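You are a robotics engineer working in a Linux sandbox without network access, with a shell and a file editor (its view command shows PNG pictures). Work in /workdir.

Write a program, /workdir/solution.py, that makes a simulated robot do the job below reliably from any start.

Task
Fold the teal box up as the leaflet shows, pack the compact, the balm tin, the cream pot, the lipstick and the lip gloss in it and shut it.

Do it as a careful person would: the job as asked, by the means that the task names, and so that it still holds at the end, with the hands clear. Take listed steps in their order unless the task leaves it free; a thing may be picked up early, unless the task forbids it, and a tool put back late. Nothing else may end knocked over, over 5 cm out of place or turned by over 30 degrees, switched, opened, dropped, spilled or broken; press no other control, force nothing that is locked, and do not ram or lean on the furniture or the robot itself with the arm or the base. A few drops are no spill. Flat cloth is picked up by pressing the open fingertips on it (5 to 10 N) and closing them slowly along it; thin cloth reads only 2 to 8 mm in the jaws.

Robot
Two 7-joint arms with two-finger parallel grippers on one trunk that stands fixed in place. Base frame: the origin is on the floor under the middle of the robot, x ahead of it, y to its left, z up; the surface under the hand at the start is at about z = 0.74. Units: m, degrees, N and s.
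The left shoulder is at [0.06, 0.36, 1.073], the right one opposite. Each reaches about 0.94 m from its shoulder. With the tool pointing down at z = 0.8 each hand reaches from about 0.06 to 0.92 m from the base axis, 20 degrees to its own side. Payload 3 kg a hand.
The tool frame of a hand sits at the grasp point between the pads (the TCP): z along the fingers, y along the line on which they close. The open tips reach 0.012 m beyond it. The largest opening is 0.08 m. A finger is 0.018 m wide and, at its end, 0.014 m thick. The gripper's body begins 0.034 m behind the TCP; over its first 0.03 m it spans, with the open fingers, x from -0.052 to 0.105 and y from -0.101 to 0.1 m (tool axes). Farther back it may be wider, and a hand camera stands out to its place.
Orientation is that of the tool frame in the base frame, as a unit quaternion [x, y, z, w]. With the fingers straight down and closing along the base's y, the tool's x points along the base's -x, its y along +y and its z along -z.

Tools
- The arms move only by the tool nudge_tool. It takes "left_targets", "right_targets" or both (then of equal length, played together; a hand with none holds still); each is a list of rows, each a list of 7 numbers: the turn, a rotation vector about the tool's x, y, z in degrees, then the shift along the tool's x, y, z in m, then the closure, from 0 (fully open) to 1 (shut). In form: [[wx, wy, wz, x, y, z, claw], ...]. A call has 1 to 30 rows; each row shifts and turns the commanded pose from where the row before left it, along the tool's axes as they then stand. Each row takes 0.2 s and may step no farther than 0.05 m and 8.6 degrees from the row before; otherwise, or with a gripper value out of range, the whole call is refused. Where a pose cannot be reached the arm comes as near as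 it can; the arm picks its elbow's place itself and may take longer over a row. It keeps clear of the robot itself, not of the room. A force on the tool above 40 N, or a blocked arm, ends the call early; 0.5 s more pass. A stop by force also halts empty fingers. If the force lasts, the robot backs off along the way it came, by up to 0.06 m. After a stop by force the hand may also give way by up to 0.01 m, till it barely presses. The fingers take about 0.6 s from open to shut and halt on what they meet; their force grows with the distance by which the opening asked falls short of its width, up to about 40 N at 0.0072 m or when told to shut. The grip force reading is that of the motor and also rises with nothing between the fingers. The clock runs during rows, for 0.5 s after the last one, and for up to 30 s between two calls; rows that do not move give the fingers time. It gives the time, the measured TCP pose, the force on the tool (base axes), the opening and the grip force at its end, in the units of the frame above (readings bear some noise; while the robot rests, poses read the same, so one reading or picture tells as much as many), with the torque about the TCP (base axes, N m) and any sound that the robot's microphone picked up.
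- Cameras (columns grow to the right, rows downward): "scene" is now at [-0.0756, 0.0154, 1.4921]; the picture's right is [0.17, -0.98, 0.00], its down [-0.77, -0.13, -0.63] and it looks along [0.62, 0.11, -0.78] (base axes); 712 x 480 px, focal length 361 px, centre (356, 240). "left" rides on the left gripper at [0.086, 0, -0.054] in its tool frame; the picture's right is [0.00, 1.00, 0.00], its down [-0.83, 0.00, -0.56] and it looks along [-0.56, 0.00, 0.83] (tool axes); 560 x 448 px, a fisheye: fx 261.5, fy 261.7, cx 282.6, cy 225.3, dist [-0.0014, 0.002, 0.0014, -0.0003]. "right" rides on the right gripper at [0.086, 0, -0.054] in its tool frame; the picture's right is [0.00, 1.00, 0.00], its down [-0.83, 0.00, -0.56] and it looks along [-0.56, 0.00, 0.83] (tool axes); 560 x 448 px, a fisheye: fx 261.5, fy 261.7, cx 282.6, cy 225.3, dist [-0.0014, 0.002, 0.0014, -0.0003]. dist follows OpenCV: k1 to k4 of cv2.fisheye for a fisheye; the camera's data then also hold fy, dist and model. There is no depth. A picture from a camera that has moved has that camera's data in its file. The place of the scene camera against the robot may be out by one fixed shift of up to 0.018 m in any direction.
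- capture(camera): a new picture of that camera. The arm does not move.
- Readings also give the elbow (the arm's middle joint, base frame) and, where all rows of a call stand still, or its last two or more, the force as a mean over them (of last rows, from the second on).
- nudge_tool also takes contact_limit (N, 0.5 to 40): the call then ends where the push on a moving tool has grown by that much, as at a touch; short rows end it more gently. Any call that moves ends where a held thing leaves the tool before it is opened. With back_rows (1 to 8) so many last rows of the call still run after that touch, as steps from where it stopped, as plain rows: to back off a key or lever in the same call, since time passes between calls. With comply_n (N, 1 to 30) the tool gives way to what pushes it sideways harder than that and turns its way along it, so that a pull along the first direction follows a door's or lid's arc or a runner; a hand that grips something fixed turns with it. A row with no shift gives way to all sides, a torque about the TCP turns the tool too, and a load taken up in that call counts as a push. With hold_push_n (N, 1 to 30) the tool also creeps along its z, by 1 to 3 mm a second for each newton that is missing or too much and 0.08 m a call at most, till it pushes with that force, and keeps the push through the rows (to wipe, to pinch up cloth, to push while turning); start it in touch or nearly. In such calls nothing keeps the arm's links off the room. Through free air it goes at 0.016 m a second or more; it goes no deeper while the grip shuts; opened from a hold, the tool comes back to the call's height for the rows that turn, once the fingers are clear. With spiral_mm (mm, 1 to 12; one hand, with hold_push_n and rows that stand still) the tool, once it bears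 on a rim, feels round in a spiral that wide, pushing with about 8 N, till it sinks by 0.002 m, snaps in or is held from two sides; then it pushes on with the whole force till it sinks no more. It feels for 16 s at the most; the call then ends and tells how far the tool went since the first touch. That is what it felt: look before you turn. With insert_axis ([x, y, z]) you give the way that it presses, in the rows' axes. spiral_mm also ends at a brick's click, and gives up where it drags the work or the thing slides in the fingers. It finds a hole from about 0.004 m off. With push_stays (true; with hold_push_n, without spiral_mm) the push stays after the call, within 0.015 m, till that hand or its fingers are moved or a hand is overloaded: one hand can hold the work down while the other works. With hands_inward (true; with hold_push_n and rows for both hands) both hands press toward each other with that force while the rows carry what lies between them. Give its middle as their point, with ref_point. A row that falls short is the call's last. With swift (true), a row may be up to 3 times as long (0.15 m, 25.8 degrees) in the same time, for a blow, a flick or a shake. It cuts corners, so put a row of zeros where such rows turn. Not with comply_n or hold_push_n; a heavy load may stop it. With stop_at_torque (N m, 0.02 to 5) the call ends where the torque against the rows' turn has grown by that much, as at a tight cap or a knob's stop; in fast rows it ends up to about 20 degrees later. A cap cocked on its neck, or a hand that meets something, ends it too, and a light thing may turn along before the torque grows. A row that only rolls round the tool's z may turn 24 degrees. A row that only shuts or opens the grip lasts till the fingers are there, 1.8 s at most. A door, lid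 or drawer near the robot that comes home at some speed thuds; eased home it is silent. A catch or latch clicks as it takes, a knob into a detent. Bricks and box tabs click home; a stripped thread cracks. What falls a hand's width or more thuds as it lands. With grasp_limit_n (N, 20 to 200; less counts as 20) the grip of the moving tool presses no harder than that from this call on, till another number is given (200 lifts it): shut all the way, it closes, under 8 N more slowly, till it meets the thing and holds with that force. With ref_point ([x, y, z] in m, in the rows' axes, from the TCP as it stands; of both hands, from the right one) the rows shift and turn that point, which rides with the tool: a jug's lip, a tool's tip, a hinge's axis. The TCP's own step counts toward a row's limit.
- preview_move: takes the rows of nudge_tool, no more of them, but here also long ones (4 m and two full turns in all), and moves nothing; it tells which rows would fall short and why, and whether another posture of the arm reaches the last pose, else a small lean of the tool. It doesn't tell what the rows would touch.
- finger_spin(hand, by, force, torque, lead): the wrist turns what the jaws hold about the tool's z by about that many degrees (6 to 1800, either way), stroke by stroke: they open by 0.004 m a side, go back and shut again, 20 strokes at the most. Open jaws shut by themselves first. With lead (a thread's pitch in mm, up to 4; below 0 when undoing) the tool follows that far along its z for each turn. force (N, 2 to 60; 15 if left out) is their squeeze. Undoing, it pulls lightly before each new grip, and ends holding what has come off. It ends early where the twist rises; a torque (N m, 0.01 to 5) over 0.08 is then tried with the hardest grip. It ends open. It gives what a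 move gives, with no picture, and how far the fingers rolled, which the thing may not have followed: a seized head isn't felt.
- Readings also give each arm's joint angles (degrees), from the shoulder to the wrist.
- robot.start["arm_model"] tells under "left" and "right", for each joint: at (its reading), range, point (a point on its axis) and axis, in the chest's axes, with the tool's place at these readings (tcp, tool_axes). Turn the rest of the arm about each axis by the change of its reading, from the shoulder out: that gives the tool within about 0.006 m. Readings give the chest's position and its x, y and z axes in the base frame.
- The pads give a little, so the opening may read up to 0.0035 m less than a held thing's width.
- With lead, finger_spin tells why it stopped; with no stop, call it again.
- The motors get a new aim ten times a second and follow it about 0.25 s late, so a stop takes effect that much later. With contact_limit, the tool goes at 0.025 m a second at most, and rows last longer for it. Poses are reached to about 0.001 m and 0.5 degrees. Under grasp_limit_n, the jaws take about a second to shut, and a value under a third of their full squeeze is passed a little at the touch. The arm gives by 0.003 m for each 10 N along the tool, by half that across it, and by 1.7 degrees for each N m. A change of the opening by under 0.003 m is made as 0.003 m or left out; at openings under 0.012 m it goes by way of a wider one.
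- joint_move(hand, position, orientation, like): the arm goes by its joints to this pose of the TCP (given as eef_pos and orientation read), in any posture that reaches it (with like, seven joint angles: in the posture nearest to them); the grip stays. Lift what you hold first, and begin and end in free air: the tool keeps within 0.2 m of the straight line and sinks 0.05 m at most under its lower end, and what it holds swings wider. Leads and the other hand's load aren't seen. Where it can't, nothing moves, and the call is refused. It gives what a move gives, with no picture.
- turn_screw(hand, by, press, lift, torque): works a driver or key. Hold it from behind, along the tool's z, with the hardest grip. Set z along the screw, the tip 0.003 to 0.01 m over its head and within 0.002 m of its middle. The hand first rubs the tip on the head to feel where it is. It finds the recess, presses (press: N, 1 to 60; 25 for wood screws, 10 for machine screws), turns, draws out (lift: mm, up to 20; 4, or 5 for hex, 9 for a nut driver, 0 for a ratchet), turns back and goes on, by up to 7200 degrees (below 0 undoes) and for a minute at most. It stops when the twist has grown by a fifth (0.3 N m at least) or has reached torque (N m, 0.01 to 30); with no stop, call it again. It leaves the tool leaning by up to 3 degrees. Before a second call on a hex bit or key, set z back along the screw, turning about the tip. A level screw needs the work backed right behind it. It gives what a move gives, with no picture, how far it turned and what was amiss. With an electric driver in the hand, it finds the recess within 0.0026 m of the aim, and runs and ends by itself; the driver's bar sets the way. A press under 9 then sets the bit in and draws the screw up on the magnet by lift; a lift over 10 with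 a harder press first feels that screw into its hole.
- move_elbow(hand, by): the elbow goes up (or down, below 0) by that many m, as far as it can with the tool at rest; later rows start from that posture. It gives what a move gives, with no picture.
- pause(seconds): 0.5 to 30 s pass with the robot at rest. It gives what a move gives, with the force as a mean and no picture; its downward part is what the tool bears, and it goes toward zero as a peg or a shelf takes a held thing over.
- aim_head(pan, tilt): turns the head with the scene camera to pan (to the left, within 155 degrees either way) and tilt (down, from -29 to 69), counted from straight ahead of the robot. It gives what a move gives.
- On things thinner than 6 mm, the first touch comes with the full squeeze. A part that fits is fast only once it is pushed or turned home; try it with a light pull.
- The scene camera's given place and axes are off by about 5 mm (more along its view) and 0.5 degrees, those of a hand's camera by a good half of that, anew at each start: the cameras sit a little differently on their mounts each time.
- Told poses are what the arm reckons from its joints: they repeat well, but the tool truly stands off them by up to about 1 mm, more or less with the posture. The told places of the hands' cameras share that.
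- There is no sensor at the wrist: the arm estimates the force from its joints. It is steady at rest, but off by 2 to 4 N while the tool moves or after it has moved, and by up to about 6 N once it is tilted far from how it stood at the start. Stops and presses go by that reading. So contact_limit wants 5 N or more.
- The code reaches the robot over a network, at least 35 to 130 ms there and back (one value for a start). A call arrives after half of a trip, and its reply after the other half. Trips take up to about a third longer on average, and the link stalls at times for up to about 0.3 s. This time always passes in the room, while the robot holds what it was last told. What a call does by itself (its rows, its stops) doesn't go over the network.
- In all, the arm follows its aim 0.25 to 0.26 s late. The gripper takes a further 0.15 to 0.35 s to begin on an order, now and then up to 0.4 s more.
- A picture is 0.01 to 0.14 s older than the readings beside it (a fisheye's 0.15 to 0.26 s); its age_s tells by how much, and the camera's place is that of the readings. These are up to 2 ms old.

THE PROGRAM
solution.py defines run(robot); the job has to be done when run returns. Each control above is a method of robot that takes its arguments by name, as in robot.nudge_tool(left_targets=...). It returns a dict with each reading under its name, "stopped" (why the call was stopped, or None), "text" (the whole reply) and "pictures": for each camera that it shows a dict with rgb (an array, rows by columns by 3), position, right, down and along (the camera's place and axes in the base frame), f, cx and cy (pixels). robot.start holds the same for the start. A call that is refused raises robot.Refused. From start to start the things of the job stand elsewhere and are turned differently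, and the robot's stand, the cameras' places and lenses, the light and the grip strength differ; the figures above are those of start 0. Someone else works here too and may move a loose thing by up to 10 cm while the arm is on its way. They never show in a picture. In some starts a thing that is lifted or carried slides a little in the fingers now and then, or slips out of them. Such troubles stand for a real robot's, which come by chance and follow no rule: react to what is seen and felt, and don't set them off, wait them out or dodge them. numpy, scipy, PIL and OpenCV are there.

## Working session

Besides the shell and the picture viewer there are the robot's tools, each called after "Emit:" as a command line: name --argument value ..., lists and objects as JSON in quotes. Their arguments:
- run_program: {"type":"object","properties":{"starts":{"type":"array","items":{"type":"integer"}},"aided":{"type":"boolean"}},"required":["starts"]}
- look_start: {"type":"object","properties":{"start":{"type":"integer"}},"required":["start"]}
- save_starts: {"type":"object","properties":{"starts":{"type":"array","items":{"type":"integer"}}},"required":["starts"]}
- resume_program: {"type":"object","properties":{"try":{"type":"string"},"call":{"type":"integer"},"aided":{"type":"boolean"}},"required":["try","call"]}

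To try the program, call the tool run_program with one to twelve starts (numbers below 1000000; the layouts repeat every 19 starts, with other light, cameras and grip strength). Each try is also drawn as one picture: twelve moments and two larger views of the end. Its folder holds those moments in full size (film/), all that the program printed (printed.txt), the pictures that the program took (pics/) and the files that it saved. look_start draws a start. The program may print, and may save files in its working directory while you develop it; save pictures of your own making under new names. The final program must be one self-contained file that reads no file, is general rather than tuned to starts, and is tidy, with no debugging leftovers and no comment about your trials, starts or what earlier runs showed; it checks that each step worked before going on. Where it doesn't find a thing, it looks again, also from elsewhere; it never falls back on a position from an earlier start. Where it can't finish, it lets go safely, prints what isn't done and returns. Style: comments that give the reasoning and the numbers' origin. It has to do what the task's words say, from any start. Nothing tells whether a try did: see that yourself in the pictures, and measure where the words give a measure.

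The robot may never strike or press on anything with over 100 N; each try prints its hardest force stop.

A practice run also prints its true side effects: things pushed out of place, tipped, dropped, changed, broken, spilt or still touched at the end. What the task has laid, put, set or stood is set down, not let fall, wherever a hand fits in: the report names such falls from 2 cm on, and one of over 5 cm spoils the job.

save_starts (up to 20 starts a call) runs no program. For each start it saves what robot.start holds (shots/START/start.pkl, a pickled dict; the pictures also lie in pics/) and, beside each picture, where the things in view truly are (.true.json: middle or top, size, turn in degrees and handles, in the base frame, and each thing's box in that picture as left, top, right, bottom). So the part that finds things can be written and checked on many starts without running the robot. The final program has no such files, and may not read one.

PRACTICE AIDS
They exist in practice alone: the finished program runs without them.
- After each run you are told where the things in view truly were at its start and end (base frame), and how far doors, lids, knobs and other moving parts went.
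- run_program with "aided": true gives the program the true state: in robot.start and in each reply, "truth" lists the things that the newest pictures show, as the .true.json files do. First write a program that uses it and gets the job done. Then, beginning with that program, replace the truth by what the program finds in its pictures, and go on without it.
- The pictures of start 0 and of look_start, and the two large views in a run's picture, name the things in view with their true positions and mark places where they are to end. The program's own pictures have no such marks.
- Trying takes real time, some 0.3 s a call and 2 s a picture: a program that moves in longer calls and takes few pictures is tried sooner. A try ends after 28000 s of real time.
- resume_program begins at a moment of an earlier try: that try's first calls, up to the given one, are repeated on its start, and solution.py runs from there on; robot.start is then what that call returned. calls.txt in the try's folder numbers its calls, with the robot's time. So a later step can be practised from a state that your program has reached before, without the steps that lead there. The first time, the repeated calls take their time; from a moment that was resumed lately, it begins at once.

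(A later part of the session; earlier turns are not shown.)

Emit:
run_program --starts '[21,34]' --aided true

```text
start 21: the program ran to its end; ended at 469 s after 228 calls; force stops 0; side effects: none; picture: runs/040_start21/film.png
truly, at the start (base frame, m): teal box middle [0.438, -0.194, 0.749], turned -180.0 degrees; compact middle [0.607, 0.061, 0.756], turned -42.0 degrees; teal box inside top [0.438, -0.195, 0.75], turned -180.0 degrees; balm tin middle [0.588, 0.212, 0.757], turned -53.0 degrees; cream pot middle [0.34, 0.065, 0.76], turned 15.0 degrees; lipstick middle [0.398, 0.132, 0.758], turned 103.0 degrees; lip gloss middle [0.261, 0.067, 0.757], turned 90.0 degrees; teal box left back ear middle [0.565, -0.294, 0.749], turned to 0.0 degrees (shut 90.0, open 0.0); teal t-shirt middle [0.747, 0.318, 0.784], its own corners (two of the hem, then the upper outer ends) [[0.653, 0.31, 0.744], [0.757, 0.337, 0.742], [0.666, 0.189, 0.752], [0.678, 0.378, 0.741]], the middle of its top edge [0.857, 0.286, 0.744], 12% lying open; teal box left side middle [0.565, -0.194, 0.749], turned to 0.0 degrees (shut 90.0, open 0.0); teal box inner wall middle [0.438, -0.037, 0.749], turned to 0.0 degrees (shut 90.0, open 0.0); teal box left lid wing middle [0.556, -0.395, 0.749], turned to 0.0 degrees (shut 90.0, open 0.0); teal box back wall middle [0.438, -0.294, 0.749], turned to -0.0 degrees (shut 90.0, open 0.0); kit board middle [0.43, -0.205, 0.744], turned -90.0 degrees; teal box left front ear middle [0.565, -0.092, 0.749], turned to -0.0 degrees (shut 90.0, open 0.0); teal box wall top middle [0.438, -0.065, 0.749], turned to 0.0 degrees (shut 90.0, open 0.0)
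truly, at the end (base frame, m): teal box middle [0.446, -0.196, 0.749], turned -179.0 degrees; compact middle [0.61, 0.061, 0.756], turned -41.0 degrees; teal box inside top [0.446, -0.198, 0.75], turned -179.0 degrees; balm tin middle [0.589, 0.212, 0.757], turned -53.0 degrees; cream pot middle [0.341, 0.065, 0.76], turned 15.0 degrees; lipstick middle [0.399, 0.132, 0.758], turned 103.0 degrees; lip gloss middle [0.262, 0.067, 0.757], turned 90.0 degrees; teal box inner wall middle [0.444, -0.094, 0.818], turned to 1.5 degrees (shut 90.0, open 0.0); teal box lid flap middle [0.452, -0.487, 0.749], turned to 0.0 degrees (shut 90.0, open 0.0); teal box wall top middle [0.444, -0.088, 0.791], turned to 51.7 degrees (shut 90.0, open 0.0); teal box lid middle [0.45, -0.394, 0.749], turned to 0.0 degrees (shut 90.0, open 0.0); teal box left lid wing middle [0.568, -0.396, 0.749], turned to 0.1 degrees (shut 90.0, open 0.0); teal box front wall middle [0.445, -0.105, 0.769], turned to 49.3 degrees (shut 90.0, open 0.0); teal box right front ear middle [0.373, -0.124, 0.775], turned to 86.6 degrees (shut 90.0, open 0.0); teal box left front ear middle [0.517, -0.121, 0.775], turned to 87.3 degrees (shut 90.0, open 0.0); teal box right lid wing middle [0.332, -0.4, 0.749], turned to 0.1 degrees (shut 90.0, open 0.0)
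truly, parts that move: teal box left back ear turns from 90 (shut) to 0 (open) degrees: 0 at the start, -27.4 to 142.7 on the way, 84.5 at the end; teal box left side turns from 90 (shut) to 0 (open) degrees: 0 at the start, 0 to 148.8 on the way, 89.3 at the end; teal box inner wall turns from 90 (shut) to 0 (open) degrees: 0 at the start, -0.6 to 10.9 on the way, 1.5 at the end; teal box left lid wing turns from 90 (shut) to 0 (open) degrees: 0 at the start, 0 to 0.1 on the way, 0.1 at the end; teal box back wall turns from 90 (shut) to 0 (open) degrees: -0 at the start, -2 to 0.1 on the way, -0 at the end; teal box left front ear turns from 90 (shut) to 0 (open) degrees: -0 at the start, -27.5 to 141.8 on the way, 87.3 at the end; teal box wall top turns from 90 (shut) to 0 (open) degrees: 0 at the start, -0.1 to 98.1 on the way, 51.7 at the end; teal box lid flap turns from 90 (shut) to 0 (open) degrees: 0 at the start, 0 to 0 on the way, 0 at the end
Mishap: a pose was out of reach.
Mishap: the box does not look as it should.
Mishap: the box does not look as it should.
Not done: locking the front wall, folding the far wing, folding the near wing, folding the tuck, raising the back wall, packing the compact, packing the balm tin, packing the cream pot, packing the lipstick, packing the lip gloss, shutting the lid.

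start 34: the program ran to its end; ended at 936 s after 451 calls; force stops 0; side effects: none; picture: runs/040_start34/film.png
truly, at the start (base frame, m): teal box middle [0.634, -0.166, 0.749], turned 168.0 degrees; compact middle [0.654, 0.293, 0.757], turned 121.0 degrees; teal box inside top [0.634, -0.167, 0.75], turned 168.0 degrees; balm tin middle [0.624, 0.075, 0.757], turned 10.0 degrees; cream pot middle [0.734, 0.193, 0.76], turned -22.0 degrees; lipstick middle [0.853, 0.169, 0.75], turned -36.0 degrees; lip gloss middle [0.498, 0.061, 0.757], turned 52.0 degrees; teal box back wall middle [0.613, -0.264, 0.749], turned to -0.0 degrees (shut 90.0, open 0.0); kit board middle [0.63, -0.105, 0.744], turned -90.0 degrees; teal box right side middle [0.51, -0.139, 0.749], turned to 0.0 degrees (shut 90.0, open 0.0); teal box right back ear middle [0.489, -0.237, 0.749], turned to 0.0 degrees (shut 90.0, open 0.0); teal box front wall middle [0.656, -0.067, 0.749], turned to -0.0 degrees (shut 90.0, open 0.0); teal box left side middle [0.759, -0.192, 0.749], turned to 0.0 degrees (shut 90.0, open 0.0); teal box wall top middle [0.662, -0.039, 0.749], turned to 0.0 degrees (shut 90.0, open 0.0); teal box left back ear middle [0.737, -0.29, 0.749], turned to 0.0 degrees (shut 90.0, open 0.0); teal box lid middle [0.593, -0.359, 0.749], turned to 0.0 degrees (shut 90.0, open 0.0)
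truly, at the end (base frame, m): teal box wall top middle [0.591, -0.051, 0.801], turned to 87.8 degrees (shut 90.0, open 0.0); teal box front wall middle [0.591, -0.049, 0.775], turned to 89.5 degrees (shut 90.0, open 0.0); teal box right front ear middle [0.519, -0.052, 0.775], turned to 89.6 degrees (shut 90.0, open 0.0); teal box lid flap middle [0.591, -0.057, 0.78], turned to 87.8 degrees (shut 90.0, open 0.0); teal box lid middle [0.591, -0.129, 0.801], turned to 92.0 degrees (shut 90.0, open 0.0); teal box back wall middle [0.592, -0.199, 0.775], turned to 87.7 degrees (shut 90.0, open 0.0); teal box right lid wing middle [0.498, -0.126, 0.782], turned to 101.5 degrees (shut 90.0, open 0.0); teal box right side middle [0.49, -0.124, 0.775], turned to 89.2 degrees (shut 90.0, open 0.0); kit board middle [0.631, -0.106, 0.744], turned -90.0 degrees; teal box left side middle [0.693, -0.123, 0.775], turned to 89.2 degrees (shut 90.0, open 0.0)
truly, parts that move: teal box back wall turns from 90 (shut) to 0 (open) degrees: -0 at the start, -0.4 to 90.5 on the way, 87.7 at the end; teal box right side turns from 90 (shut) to 0 (open) degrees: 0 at the start, 0 to 147.3 on the way, 89.2 at the end; teal box right back ear turns from 90 (shut) to 0 (open) degrees: 0 at the start, -9.9 to 142.3 on the way, 89.5 at the end; teal box front wall turns from 90 (shut) to 0 (open) degrees: -0 at the start, -0.1 to 90.5 on the way, 89.5 at the end; teal box left side turns from 90 (shut) to 0 (open) degrees: 0 at the start, 0 to 148.1 on the way, 89.2 at the end; teal box wall top turns from 90 (shut) to 0 (open) degrees: 0 at the start, -0.1 to 102.1 on the way, 87.8 at the end; teal box left back ear turns from 90 (shut) to 0 (open) degrees: 0 at the start, -25.3 to 142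 on the way, 89.5 at the end; teal box lid turns from 90 (shut) to 0 (open) degrees: 0 at the start, -9.6 to 92 on the way, 92 at the end
```

```bash
cd /workdir; awk '/DONE 1[0-9]* .*fold_ears/{c++} c>=2' runs/040_start21/log.txt | grep -v spot | cut -c1-200 | tail -n +8 | head -16; echo; awk '/angle front 2/{c++} c>=1' runs/040_start34/log.txt | grep -v -E "bear|fit q(0.9|1.0)" | cut -c1-130 | sed 's/stopped in row [0-9]* (left hand): force changed by as much as was asked/touch/' | head -120
```

```text
  159 fit q0.99 d[-1.8,1.5],1.0 err[-1.8,1.3],0.9 fold_front_wall
    ~ 160 r [101.0,-40.3,28.2] 1.8 [1,1,-1] bw=-1 l=1
    ~ 161 l [-25.6,202.1,69.6] 0.0 [-1,0,0] bw=-1 l=1
  163 fit q0.98 d[0.0,-0.6],-0.9 err[-0.7,0.8],0.1 lift_edge
  163 angle front 3
    ~ 164 l [-24.7,202.3,31.6] 0.0 [0,0,-2] l=1
    ~ 165 l [-24.2,201.3,4.9] 0.0 [-1,-1,1] l=1
    ~ 166 l [-24.0,200.6,0.5] 0.0 [-3,4,5] l=1
  166 bear l True 0.5 -1.5 4.9
    ~ 167 l [-24.1,194.4,0.4] 0.0 [0,5,4] l=1
    ~ 168 l [-24.8,204.1,100.9] 0.0 [-1,-2,-2] fw=20 l=1 wt=4
  170 angle front 21
    ~ 171 l [-25.2,224.0,99.8] 33.9 [-1,0,-2] fw=20 l=1 wt=4
    ~ 172 l [-24.9,105.9,90.2] 33.9 [0,0,0] fw=82 iw=7 l=1 wt=14
   ! 173 left hand out of reach,approached as far as the arm can: row 17 (row 17: joint 1,2 at its end (1 is at the shoulder); short by 0 [-24.3,65.1,46.5] [101.4,-38.5,28.0]
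    ~ 173 l [-24.3,65.1,46.5] 33.9 [1,-1,1] fw=90 iw=11 l=1 wt=97

  163 angle front 27
    ~ 164 l [-24.5,222.0,98.8] 33.9 [0,0,0] fw=22 wt=7
    ~ 165 l [-24.4,103.1,90.2] 33.9 [1,1,0] fw=83 iw=6 wt=15
    ~ 166 l [-23.7,60.0,11.9] 34.3 [2,-1,1] fw=90 iw=45 wt=102
    ~ 167 l [-24.3,62.7,11.2] 24.2 [-1,1,-1] fw=90 iw=54 wt=102
    ~ 168 l [-24.6,66.5,11.6] 17.2 [-1,2,0] fw=89 iw=74 wt=92
   ! 169 stopped in row 4 (left hand): the held thing left the tool [-24.5,69.7,11.4] [102.4,-40.6,28.7]
    ~ 169 l [-24.5,69.7,11.4] 13.3 [0,0,-1] fw=90 iw=105 wt=74
    ~ 170 l [-24.4,69.8,11.5] 13.3 [0,0,-1] fw=90 iw=105 wt=73
    ~ 171 l [-23.4,73.1,12.5] 7.0 [2,-3,-1] fw=90 iw=102 wt=78
    ~ 172 l [-23.4,72.5,11.3] 7.0 [3,-3,1] fw=90 iw=98 wt=82
    ~ 173 l [-23.3,72.4,8.5] 7.0 [0,-2,1] fw=90 iw=96 wt=84
    ~ 174 l [-23.5,72.5,7.7] 7.0 [-1,-2,3] fw=90 iw=92 wt=88
   ! 175 heard: click,click [-23.3,72.4,7.6] [102.5,-40.3,28.6]
    ~ 175 l [-23.3,72.4,7.6] 7.0 [-2,-1,5] fw=90 iw=92 wt=88
    ~ 176 l [-23.9,72.4,70.2] 30.0 [1,1,-1] fw=90 iw=91 wt=88
    ~ 177 l [0.3,72.9,20.2] 23.8 [1,1,-1] fw=90 iw=91 wt=88
    ~ 178 l [0.3,72.2,20.5] 6.6 [2,-2,-1] fw=90 iw=92 wt=88
    ~ 179 l [-0.4,73.0,63.4] 23.8 [0,0,-1] fw=90 iw=91 wt=88
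    ~ 180 l [0.0,70.0,67.4] 0.0 [0,1,-1] fw=90 iw=91 wt=88
    ~ 181 r [102.7,-41.2,28.6] 21.8 [0,1,0] fw=90 iw=91 wt=88
    ~ 182 l [-0.0,110.4,99.9] 0.0 [0,0,0] fw=90 iw=91 wt=88
    ~ 183 l [-40.5,250.3,200.2] 0.0 [0,2,-1] fw=90 iw=91 wt=88
    ~ 184 r [49.5,-330.0,190.1] 21.8 [0,0,0] fw=90 iw=91 wt=88
DONE 184 397s fold_front_wall fw=90 iw=91 lbe=84 lfe=90 ls=90 rbe=84 rfe=90 rs=89 wt=88
  192 angle ('wing',1) 3
  199 angle ('wing',1) 36
  206 angle ('wing',1) 104
DONE 207 447s fold_wing fw=90 iw=91 lbe=84 lfe=90 llw=103 ls=90 rbe=84 rfe=90 rs=89 wt=88
  drag to [615.8,-133.6] [-15.0,-30.0]
  222 angle ('wing',-1) 0
  229 angle ('wing',-1) 36
  236 angle ('wing',-1) 106
DONE 237 510s fold_wing fw=90 iw=91 lbe=84 lfe=90 llw=102 ls=90 rbe=84 rfe=90 rlw=102 rs=90 wt=88
  245 angle tuck 3
  252 angle tuck 36
  260 angle tuck 54
DONE 261 553s fold_tuck fw=90 iw=91 lbe=84 lfe=90 llw=102 ls=90 lf=52 rbe=84 rfe=90 rlw=102 rs=90 wt=88
  drag to [590.8,-123.6] [-40.0,-20.0]
  283 angle back 36
  286 angle back 30
DONE 286 600s raise_back_wall bw=34 fw=90 iw=91 lbe=85 lfe=90 llw=101 ls=89 lf=52 rbe=85 rfe=90 rlw=102 rs=89 wt=88
  292 spot compact True 1.46 [72.3,419.3,0.0] err[5.1,5.0],-1.0
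  295 spot compact True 1.34 [65.1,414.3,0.0] err[-2.1,-0.1],1.0
   ! 304 touch [36.7,30.1,9.9] [49.0,-329.5,190.3]
  309 spot compact True 1.29 [36.7,37.7,0.0] err[0.4,-0.0],-0.7
DONE 309 636s pack compact
  315 spot balm tin True 1.30 [35.4,197.2,0.0] err[-0.2,0.4],-10.0
  318 spot balm tin True 1.59 [35.0,197.6,0.0] err[-0.6,0.8],-10.0
  325 fit q0.81 d[-0.4,1.3],-0.0 err[-0.5,1.2],0.4 traced
   ! 327 touch [51.8,-28.3,9.6] [49.8,-330.6,190.3]
  332 spot balm tin True 1.61 [51.4,-27.9,0.0] err[0.2,-1.4],-25.6
DONE 332 670s pack balm tin
  338 spot cream pot True 1.61 [147.1,313.6,0.0] err[0.2,-1.0],22.0
  341 spot cream pot True 1.67 [146.1,313.8,0.0] err[-0.8,-0.8],22.0
   ! 350 touch [-43.2,37.4,8.6] [50.4,-329.7,190.4]
  355 spot cream pot True 1.71 [-42.4,37.2,0.0] err[0.9,-0.9],7.3
DONE 355 705s pack cream pot
  361 spot lipstick True 1.60 [261.0,290.2,-6.0] err[-3.4,0.4],-1.0
  364 spot lipstick True 1.44 [260.6,291.0,-6.0] err[-3.8,1.2],-1.0
   ! 370 touch [147.1,288.7,10.4] [49.2,-329.5,190.5]
  375 spot lipstick True 1.70 [149.9,286.2,0.0] err[-0.5,-0.6],0.5
  378 spot lipstick True 1.66 [149.8,286.7,0.0] err[-0.6,-0.0],0.5
   ! 387 touch [-52.5,-27.3,8.9] [47.8,-331.0,190.5]
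  392 spot lipstick True 1.77 [-52.1,-28.8,0.0] err[-0.3,-1.9],-0.4
DONE 392 769s pack lipstick
  398 spot lip gloss True 1.63 [-90.0,184.0,0.0] err[0.4,0.5],0.0
  401 spot lip gloss True 1.65 [-90.7,182.7,0.0] err[-0.3,-0.7],0.0
   ! 410 touch [-5.2,-16.1,10.1] [49.3,-330.7,190.5]
  415 spot lip gloss True 1.62 [-4.4,-15.8,0.0] err[0.2,-0.5],0.4
DONE 415 811s pack lip gloss
    ~ 416 l [-20.0,89.4,140.0] 49.9 [0,1,-2] bw=34 fw=90 iw=91 lf=52 wt=88
    ~ 419 l [-19.9,69.9,57.7] 0.0 [0,2,1] bw=34 fw=90 iw=91 lf=52 wt=88
    ~ 420 l [-19.9,69.9,57.7] 0.0 [-1,3,3] bw=34 fw=90 iw=91 lf=52 wt=88
    ~ 421 r [9.7,-261.2,33.0] 0.0 [0,0,0] bw=34 fw=90 iw=91 lf=52 wt=88
    ~ 422 r [10.2,-90.6,174.1] 0.0 [-1,-2,-1] bw=34 fw=90 iw=91 l=6 lf=52 wt=88
    ~ 423 r [9.9,-20.5,159.5] 0.0 [0,-2,0] bw=34 fw=90 iw=91 l=29 lf=52 wt=88
    ~ 424 l [-20.2,219.9,141.1] 0.0 [3,1,-2] bw=90 fw=90 iw=91 l=30 lf=52 wt=88
    ~ 425 r [10.2,-20.5,80.0] 0.0 [0,1,1] bw=86 fw=90 iw=91 l=70 lf=52 wt=88
    ~ 426 l [0.3,91.6,108.1] 0.0 [0,2,-1] bw=86 fw=90 iw=91 l=70 lf=52 wt=88
    ~ 427 l [0.5,65.3,81.6] 0.0 [2,3,0] bw=86 fw=90 iw=91 l=70 lf=101 wt=88
    ~ 428 l [0.4,67.9,71.5] 0.0 [1,5,0] bw=86 fw=90 iw=91 l=74 lf=101 wt=88
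    ~ 429 l [0.1,70.0,62.6] 0.0 [0,4,1] bw=87 fw=90 iw=91 l=78 lf=100 wt=88
    ~ 430 l [-0.1,72.0,61.6] 0.0 [1,3,0] bw=87 fw=90 iw=91 l=82 lf=94 wt=88
    ~ 431 l [-0.1,74.0,60.5] 0.0 [0,2,0] bw=87 fw=90 iw=91 l=84 lf=93 wt=88
    ~ 432 l [-0.3,75.3,60.6] 0.0 [-1,2,0] bw=88 fw=90 iw=91 l=88 lf=90 wt=88
    ~ 433 l [-0.3,219.8,151.1] 0.0 [1,2,-2] bw=88 fw=90 iw=91 l=89 lf=90 wt=88
    ~ 434 r [10.5,-14.0,57.9] 0.0 [0,-1,1] bw=88 fw=90 iw=91 l=92 lf=88 wt=88
    ~ 435 r [9.7,-13.9,72.1] 0.0 [0,1,-1] bw=88 fw=90 iw=91 l=92 lf=88 wt=88
    ~ 436 r [49.6,-330.5,190.2] 0.0 [-1,0,-2] bw=88 fw=90 iw=91 l=92 lf=88 wt=88
    ~ 438 l [-129.6,89.7,91.2] 79.6 [1,0,0] bw=88 fw=90 iw=91 l=92 lf=88 wt=88
  440 angle lid 92
DONE 440 866s shut bw=88 fw=90 iw=91 lbe=90 lfe=90 llw=101 ls=89 l=92 lf=88 rbe=90 rfe=90 rlw=102 rs=89 wt=88
LATER bw=88 fw=90 iw=91 lbe=90 lfe=90 llw=101 ls=89 l=92 lf=88 rbe=90 rfe=90 rlw=102 rs=89 wt=88
LATER bw=88 fw=90 iw=91 lbe=90 lfe=90 llw=101 ls=89 l=92 lf=88 rbe=90 rfe=90 rlw=102 rs=89 wt=88
    ~ 449 l [-129.8,129.1,122.9] 79.6 [0,0,-2] bw=88 fw=90 iw=91 l=92 lf=88 wt=88
    ~ 450 l [-39.9,249.8,201.6] 79.6 [1,1,-1] bw=88 fw=90 iw=91 l=92 lf=88 wt=88
    ~ 451 r [49.7,-329.8,190.1] 0.0 [0,-2,-2] bw=88 fw=90 iw=91 l=92 lf=88 wt=88
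```

```bash
cd /workdir && wc -l src/* && cat build.sh && cat dev/trace.py
```

```text
  100 src/a_base.py
   48 src/b_blank.py
  150 src/c_vision.py
  138 src/d_things.py
  143 src/e_arms.py
  213 src/f_bench.py
  225 src/g_fold.py
  274 src/h_pack.py
 1291 total
#!/bin/sh
# ./build.sh -> traced build; ./build.sh final -> plain
cd /workdir; cat src/[a-h]_*.py > solution.py; [ "$1" = final ] || cat dev/trace.py >> solution.py
python -m pyflakes solution.py 2>/dev/null; python -c "import solution"


# ---- development tracing (truth is only logged, never used) ----
import pickle, traceback, sys, os
def log(*a):
    with open('log.txt','a') as f: f.write(' '.join(map(str,a)).replace(', ',',')+'\n')
def r1(v): return np.round(v,1).tolist()
_P=Packer
class Packer(_P):
    n=0; T={}; pics=0
    def call(s,name,**k):
        r=_P.call(s,name,**k); s.n+=1; s.pics+=name=='capture'
        s.T.update({t['name']:t for t in r.get('truth',[])})
        ex=[l for l in r['text'].split('\n') if l and not l.startswith(('left_','right_','chest','head','clock','stops so far')) and 'joints allow a turn' not in l]
        if name!='capture' and ex: log('   !',s.n,' | '.join(ex).replace('the force on the tool','force').split('; the commanded')[0][:130],r1(s.tip(LEFT)),r1(s.tip(RIGHT)))
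        return r
    def ang(s): return ' '.join(''.join(w[0] for w in n.split()[2:])+f"={t['now']:.0f}" for n,t in sorted(s.T.items()) if 'now' in t and abs(t['now'])>0.6)
    def err(s,n,f):
        b=s.T.get(n)
        return f"err{r1((f.origin-1000*np.array(b['centre']))[:2])},{(f.yaw-b['yaw']+45)%90-45:.1f}" if b else ''
    def refit(s,view):
        b=s.box; q=fit_box([view],b,s.angles)[1]
        if q<0.8: pickle.dump((view.picture,view.mount,view.clear>0,b.origin,b.yaw,dict(s.angles)),open(f'fit{s.n}.pkl','wb'))
        try: return _P.refit(s,view)
        finally: log(f'  {s.n} fit q{q:.2f} d{r1(b.into(s.box.origin)[:2])},{s.box.yaw-b.yaw:.1f}',s.err('teal box',s.box),sys._getframe(2).f_code.co_name)
    def measure(s,view,name,ch):
        a=_P.measure(s,view,name,ch); log(f'  {s.n} angle',name,round(a)); return a
    def bear(s,h,g,l):
        r=_P.bear(s,h,g,l); log(f'  {s.n} bear',h[0],r,r1(s.tip(h)[2]),r1(s.aim(h)[2]),r1(s.now[h+'_wrist_force'][2])); return r
    def calibrate(s,h,st):
        v=_P.calibrate(s,h,st); log('  cal',h,r1(s.mounts[h]),r1(s.box.origin),s.err('teal box',s.box)); return v
    def arrange(s,*a,**k):
        b=s.box; _P.arrange(s,*a,**k)
        if b is not s.box: log('  drag to',r1(s.box.origin[:2]),r1((s.box.origin-s.board.place.origin)[:2]))
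    def spot_thing(s,t,views,area,ext):
        r=_P.spot_thing(s,t,views,area,ext); log(f'  {s.n} spot',t.name,r,f'{LAST[0]:.2f}',r1(s.box.into(LAST[1].origin)),s.err(t.name,LAST[1]))
        return r
    def attempt(s,step,*a,**k):
        def traced(*a):
            try: step(*a)
            except Exception as e:
                log('FAIL',s.n,repr(e)[:120],[(f.name,f.lineno) for f in traceback.extract_tb(sys.exc_info()[2])][1:4],s.ang()); raise
        _P.attempt(s,traced,*a,**k); log('DONE',s.n,f"{s.now['clock']:.0f}s",step.__name__,s.ang() if step.__name__!='pack' else a[0].name)
        if step.__name__=='shut':
            for _ in range(2): s.snap('scene'); s.wait(30); log('LATER',s.ang())
            s.snap(LEFT)
_ft=find_thing
def find_thing(*a):
    global LAST
    LAST=_ft(*a); return LAST
_P2=Packer
VERBOSE=('fold_front_wall','shut')
class Packer(_P2):
    k=0; skip=0; verbose=False
    def __init__(s,robot):
        if robot.start['clock']==0: return _P2.__init__(s,robot)
        import glob
        S=[pickle.load(open(f,'rb')) for f in glob.glob('/workdir/runs/*/state*.pkl')]
        b=min(S,key=lambda d:abs(d['now']['clock']-robot.start['clock'])/1e4+sum(np.abs(np.array(d['now'][k])-robot.start[k]).sum() for k in ('left_eef_pos','right_eef_pos')))
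        s.__dict__.update(thaw(b)); s.robot=robot; s.skip=s.k; s.k=0
    def call(s,name,**k):
        r=_P2.call(s,name,**k)
        if s.verbose and name=='nudge_tool':
            h=LEFT if 'left_targets' in k else RIGHT
            log('    ~',s.n,h[0],r1(s.tip(h)),r1(s.gap(h)),np.round(s.now[h+'_wrist_force']).astype(int).tolist(),' '.join(a for a in s.ang().split() if a.split('=')[0] in ('fw','wt','iw','l','lf','bw')))
        return r
    def attempt(s,step,*a,**k):
        s.k+=1
        if s.k<=s.skip: return
        s.verbose=step.__name__ in VERBOSE
        _P2.attempt(s,step,*a,**k)
        d={k:v for k,v in s.__dict__.items() if k not in ('robot','skip')}; d['now']={k:v for k,v in s.now.items() if k!='pictures'}
        pickle.dump(freeze(d),open(f'state{s.k}.pkl','wb'))
def freeze(o):
    if isinstance(o,(Frame,Thing)): return {'__c':type(o).__name__,**freeze(o.__dict__)}
    if isinstance(o,dict): return {k:freeze(v) for k,v in o.items()}
    return [freeze(v) for v in o] if isinstance(o,list) else o
def thaw(o):
    if isinstance(o,dict):
        d={k:thaw(v) for k,v in o.items()}
        if '__c' not in d: return d
        r=object.__new__(globals()[d.pop('__c')]); r.__dict__.update(d); return r
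    return [thaw(v) for v in o] if isinstance(o,list) else o
```

```bash
cd /workdir && cat src/a_base.py src/b_blank.py src/e_arms.py
```

```text
"""Fold the teal mailer box, pack the five cosmetics in it and shut it.

Lengths are in mm and angles in degrees. Most moves are given in the box's
frame: its origin is the middle of the base at the level of the board's top,
x points away from the robot and y toward the front wall (the robot's left).
"""
from itertools import product

import cv2
import numpy as np
from scipy.ndimage import map_coordinates
from scipy.optimize import least_squares
from scipy.spatial.transform import Rotation

LEFT, RIGHT = "left", "right"
HANDS = (LEFT, RIGHT)
NEAR, FAR = -1, 1      # signs along x
BACK, FRONT = -1, 1    # signs along y
X, Y, Z = np.eye(3)

# The robot, from its description and from pictures of its hands.
TIP = 12.0             # the fingertips reach this far beyond the TCP
FINGER = 13.3          # thickness of a finger at its end
FINGER_SIDE = 9.0      # half of a finger's width
FULL_GAP = 80.0
HAND_SPAN = 101.0      # half length of the gripper's body, which begins 46 above the tips


class Trouble(Exception):
    """A step did not work."""


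class Halted(Trouble):
    """A move ended before its last row."""


# ------------------------------------------------------------------ geometry

def sind(angle):
    return np.sin(np.radians(angle))


def cosd(angle):
    return np.cos(np.radians(angle))


def vec(*numbers):
    return np.array(numbers, float)


def unit(vectors):
    return vectors / (np.linalg.norm(vectors, axis=-1, keepdims=True) + 1e-9)


def turn(axis, degrees):
    return Rotation.from_rotvec(np.radians(degrees) * np.asarray(axis, float)).as_matrix()


def down(heading, lean_x=0.0, lean_y=0.0):
    """Tool axes with the fingers down, the camera toward `heading` and the wrist leaning to +x, +y."""
    return turn(X, -lean_y) @ turn(Y, lean_x) @ turn(Z, heading) @ np.diag([1.0, -1.0, -1.0])


def rectangle(x0, x1, y0, y1):
    return vec((x0, y0), (x1, y0), (x1, y1), (x0, y1))


def lifted(points, z):
    """Points of a plane, put at height z."""
    points = np.asarray(points, float)
    return np.concatenate([points, np.full(points.shape[:-1] + (1,), float(z))], axis=-1)


def along_outline(corners, spacing):
    """Points spread along a convex outline, with the outward normal at each."""
    points, normals = [], []
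    for start, end in zip(corners, np.roll(corners, -1, axis=0)):
        count = int(np.ceil(np.linalg.norm(end - start) / spacing))
        normal = unit(vec(end[1] - start[1], start[0] - end[0]))
        points += [start + (end - start) * (k + 0.5) / count for k in range(count)]
        normals += [normal * np.sign(normal @ (start - corners.mean(axis=0)))] * count
    return np.array(points), np.array(normals)


class Frame:
    """A level frame, placed in the robot's base frame."""

    def __init__(self, origin, yaw=0.0):
        self.origin, self.yaw, self.axes = np.array(origin, float), float(yaw), turn(Z, yaw)

    def out(self, points):
        return np.asarray(points, float) @ self.axes.T + self.origin

    def into(self, points):
        return (np.asarray(points, float) - self.origin) @ self.axes

    def moved(self, x, y, yaw=0.0, z=0.0):
        return Frame(self.out([x, y, z]), self.yaw + yaw)


# ----------------------------------------------------------------- the blank

# Measured in pictures of the flat blank.
CARD = 1.7
HALF_X, HALF_Y, WALL = 101.0, 74.5, 52.0
EAR_HINGE = 72.0
FRONT_EDGE = 182.0
LID_HINGE, TUCK_HINGE, LID_HALF = -126.0, -269.0, 97.5
LID, WING, TUCK = 143.0, 44.0, 43.5


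def panel_tree():
    """name: (parent, point on the hinge, direction away from it, outline), as the blank lies flat."""
    tree = {
        "base": (None, 0 * X, X, rectangle(-HALF_X, HALF_X, -HALF_Y, HALF_Y)),
        "front": ("base", HALF_Y * Y, Y, rectangle(-HALF_X, HALF_X, HALF_Y, 127)),
        "rim": ("front", 127 * Y, Y, rectangle(-98.5, 98.5, 127, 132)),
        "inner": ("rim", 132 * Y, Y, vec((-98.5, 132), (98.5, 132), (95.5, FRONT_EDGE), (-95.5, FRONT_EDGE))),
        "back": ("base", -HALF_Y * Y, -Y, rectangle(-HALF_X, HALF_X, LID_HINGE, -HALF_Y)),
        "lid": ("back", LID_HINGE * Y, -Y, rectangle(-LID_HALF, LID_HALF, TUCK_HINGE, LID_HINGE)),
        "tuck": ("lid", TUCK_HINGE * Y, -Y, vec((-93, -269), (-81, -312.5), (81, -312.5), (93, -269))),
    }
    for side in (NEAR, FAR):
        tree["side", side] = ("base", side * HALF_X * X, side * X,
                              rectangle(HALF_X, HALF_X + WALL, -EAR_HINGE, EAR_HINGE) * [side, 1])
        tree["wing", side] = ("lid", side * LID_HALF * X, side * X, vec(
            (LID_HALF, -130), (112, -137), (127, -153), (141.8, -180), (141.8, -246), (LID_HALF, -263)) * [side, 1])
        tree["tab", side] = ("inner", FRONT_EDGE * Y, Y, rectangle(37, 73, FRONT_EDGE - 9, FRONT_EDGE + 2) * [side, 1])
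        for end, reach in ((FRONT, 132), (BACK, 128.5)):
            tree["ear", side, end] = (("side", side), end * EAR_HINGE * Y, end * Y, vec(
                (101, EAR_HINGE), (151.5, EAR_HINGE), (151.5, reach - 18), (141.5, reach), (101, reach)) * [side, end])
    return tree


PANELS = panel_tree()


def folded(angles):
    """For each panel, the turn and shift that take it from the flat blank to its place."""
    placed = {None: (np.eye(3), CARD / 2 * Z)}
    for name, (parent, hinge, outward, _) in PANELS.items():
        axes, shift = placed[parent]
        fold = turn(np.cross(outward, Z), angles.get(name, 0.0))
        placed[name] = axes @ fold, shift + axes @ (hinge - fold @ hinge)
    del placed[None]
    return placed


# -------------------------------------------------------------------- moving

class Way:
    """A waypoint of the fingertips, reached in rows of `step` mm; what is None stays as it was."""

    def __init__(self, at=None, axes=None, gap=None, step=45.0):
        self.at, self.axes, self.gap, self.step = at, axes, gap, step


class Arms:
    """Turns waypoints in the box's frame into the robot's relative rows."""

    # The wrists turn about 165 degrees either way from these headings.
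    MIDDLE_HEADING = {LEFT: 150, RIGHT: 240}

    def __init__(self, robot):
        self.robot, self.now = robot, dict(robot.start)
        self.box = Frame([0, 0, 0])
        self.clicks = 0
        self.gaps = {hand: FULL_GAP for hand in HANDS}
        self.aims = {hand: self.measured(hand) for hand in HANDS}
        self.mounts = {camera: np.zeros(6) for camera in (*HANDS, "scene")}
        self.shoulders = {hand: 1000 * (self.now["arm_model"][hand]["point"][1] @ np.array(self.now["chest axes"])
                                        + self.now["chest position"]) for hand in HANDS}

    def measured(self, hand):
        axes = Rotation.from_quat(self.now[hand + "_orientation"]).as_matrix()
        return 1000 * np.array(self.now[hand + "_eef_pos"]) + TIP * axes[:, 2], axes

    def tip(self, hand):
        return self.box.into(self.measured(hand)[0])

    def aim(self, hand):
        return self.box.into(self.aims[hand][0])

    def gap(self, hand):
        return 1000 * self.now[hand + "_opening"]

    def radius(self, hand, points):
        """Level distance from the shoulder, for points in the base frame."""
        return np.linalg.norm((points - self.shoulders[hand])[..., :2], axis=-1)

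    def call(self, name, **arguments):
        try:
            reply = getattr(self.robot, name)(**arguments)
        except self.robot.Refused as refusal:
            raise Trouble(f"{name} was refused: {refusal}") from refusal
        self.now.update(reply)
        self.clicks += sum(line.count("click") for line in reply["text"].splitlines() if line.startswith("heard"))
        return reply

    def wait(self, seconds):
        self.call("pause", seconds=seconds)

    def snap(self, camera):
        """A view with both hands masked out. Pictures lag by up to 0.26 s, hence the rest before."""
        self.wait(0.5)
        picture = self.call("capture", camera=camera)["pictures"][camera]
        balls = [ball for hand in HANDS for ball in hand_balls(*self.measured(hand), self.gap(hand))]
        return View(picture, self.mounts[camera], balls)

    def rows(self, hand, ways):
        """Rows with the aim and gap after each. They are rounded as the robot does, so the aim doesn't drift."""
        (tip, axes), gap, rows = self.aims[hand], self.gaps[hand], []
        for way in ways:
            first_tip, first_axes = tip, axes
            shift = np.zeros(3) if way.at is None else self.box.out(way.at) - tip
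            goal = axes if way.axes is None else self.box.axes @ way.axes
            swing = Rotation.from_matrix(axes.T @ goal).as_rotvec()
            gap = gap if way.gap is None else way.gap
            count = int(max(1, np.ceil(np.linalg.norm(shift) / way.step - 0.05),
                            np.ceil(np.degrees(np.linalg.norm(swing)) / 8.4)))
            for part in np.arange(1, count + 1) / count:
                next_axes = first_axes @ Rotation.from_rotvec(swing * part).as_matrix()
                tcp = tip - TIP * axes[:, 2]
                row_turn = np.degrees(Rotation.from_matrix(axes.T @ next_axes).as_rotvec()).round(2)
                row_shift = (axes.T @ (first_tip + shift * part - TIP * next_axes[:, 2] - tcp)).round(1)
                tcp = tcp + axes @ row_shift
                axes = axes @ Rotation.from_rotvec(np.radians(row_turn)).as_matrix()
                tip = tcp + TIP * axes[:, 2]
                rows.append((np.r_[row_turn, row_shift / 1000, 1 - gap / FULL_GAP].tolist(), (tip, axes), gap))
        return rows

    def play(self, ways, **options):
        """Move one hand or both; `ways` holds each hand's waypoints."""
        rows = {hand: self.rows(hand, ways[hand]) for hand in ways}
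        count = max(map(len, rows.values()))
        for steps in rows.values():
            last, aim, gap = steps[-1]
            steps += [([0.0] * 6 + last[6:], aim, gap)] * (count - len(steps))
        for first in range(0, count, 30):
            part = {hand: steps[first:first + 30] for hand, steps in rows.items()}
            targets = {hand + "_targets": [step[0] for step in steps] for hand, steps in part.items()}
            reply = self.call("nudge_tool", **targets, **options)
            for hand, steps in part.items():
                _, self.aims[hand], self.gaps[hand] = steps[-1]
            if reply["stopped"] or "commanded pose is now" in reply["text"] or "out of reach" in reply["text"]:
                self.aims = {hand: self.measured(hand) for hand in HANDS}  # the robot does the same
                raise Halted(reply["stopped"] or "a pose was out of reach")

    def move(self, hand, *ways, **options):
        self.play({hand: ways}, **options)

    def travel(self, hand, at, axes, gap=None):
        """Up, across and down, with the tips at 90 or more: above the walls and the goods."""
        start, at = self.aim(hand), np.asarray(at, float)
        ways = [Way(lifted(start[:2], 90))] if start[2] < 89 else []
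        goal = lifted(at[:2], max(at[2], 90))
        least = self.MIDDLE_HEADING[hand] - 180
        headings = [(np.degrees(np.arctan2(tool[1, 0], tool[0, 0])) - least) % 360 + least
                    for tool in (self.box.axes.T @ self.aims[hand][1], axes)]
        if abs(headings[1] - headings[0]) > 150:  # the shortest way round might pass the wrist's stop
            ways.append(Way((lifted(start[:2], max(start[2], 90)) + goal) / 2, down(np.mean(headings)), gap))
        self.move(hand, *ways, Way(goal, axes, gap), Way(at))

    def feel(self, hand, *ways):
        """Move until something is touched; tell whether it was. The force reading strays by up to 4 N."""
        try:
            self.move(hand, *ways, contact_limit=7)
        except Halted as halt:
            if "left the tool" in str(halt) or "reach" in str(halt):
                raise
            return True
        return False

    def bear(self, hand, give, lowest):
        """Sink slowly till the arm gives by `give` mm (about 3 N each); False if it meets nothing."""
        while True:
            missing = give - (self.tip(hand)[2] - self.aim(hand)[2])
            if missing < 0.7 or self.aim(hand)[2] <= lowest:
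                return missing < 0.7
            self.move(hand, Way(self.aim(hand) - missing * Z, step=1.3))

    def squeeze(self, hand, *ways):
        """Close on card that yields, which the robot may take for a lost hold: go on then."""
        for _ in range(3):
            try:
                return self.move(hand, *ways)
            except Halted as halt:
                if "left the tool" not in str(halt):
                    raise
```

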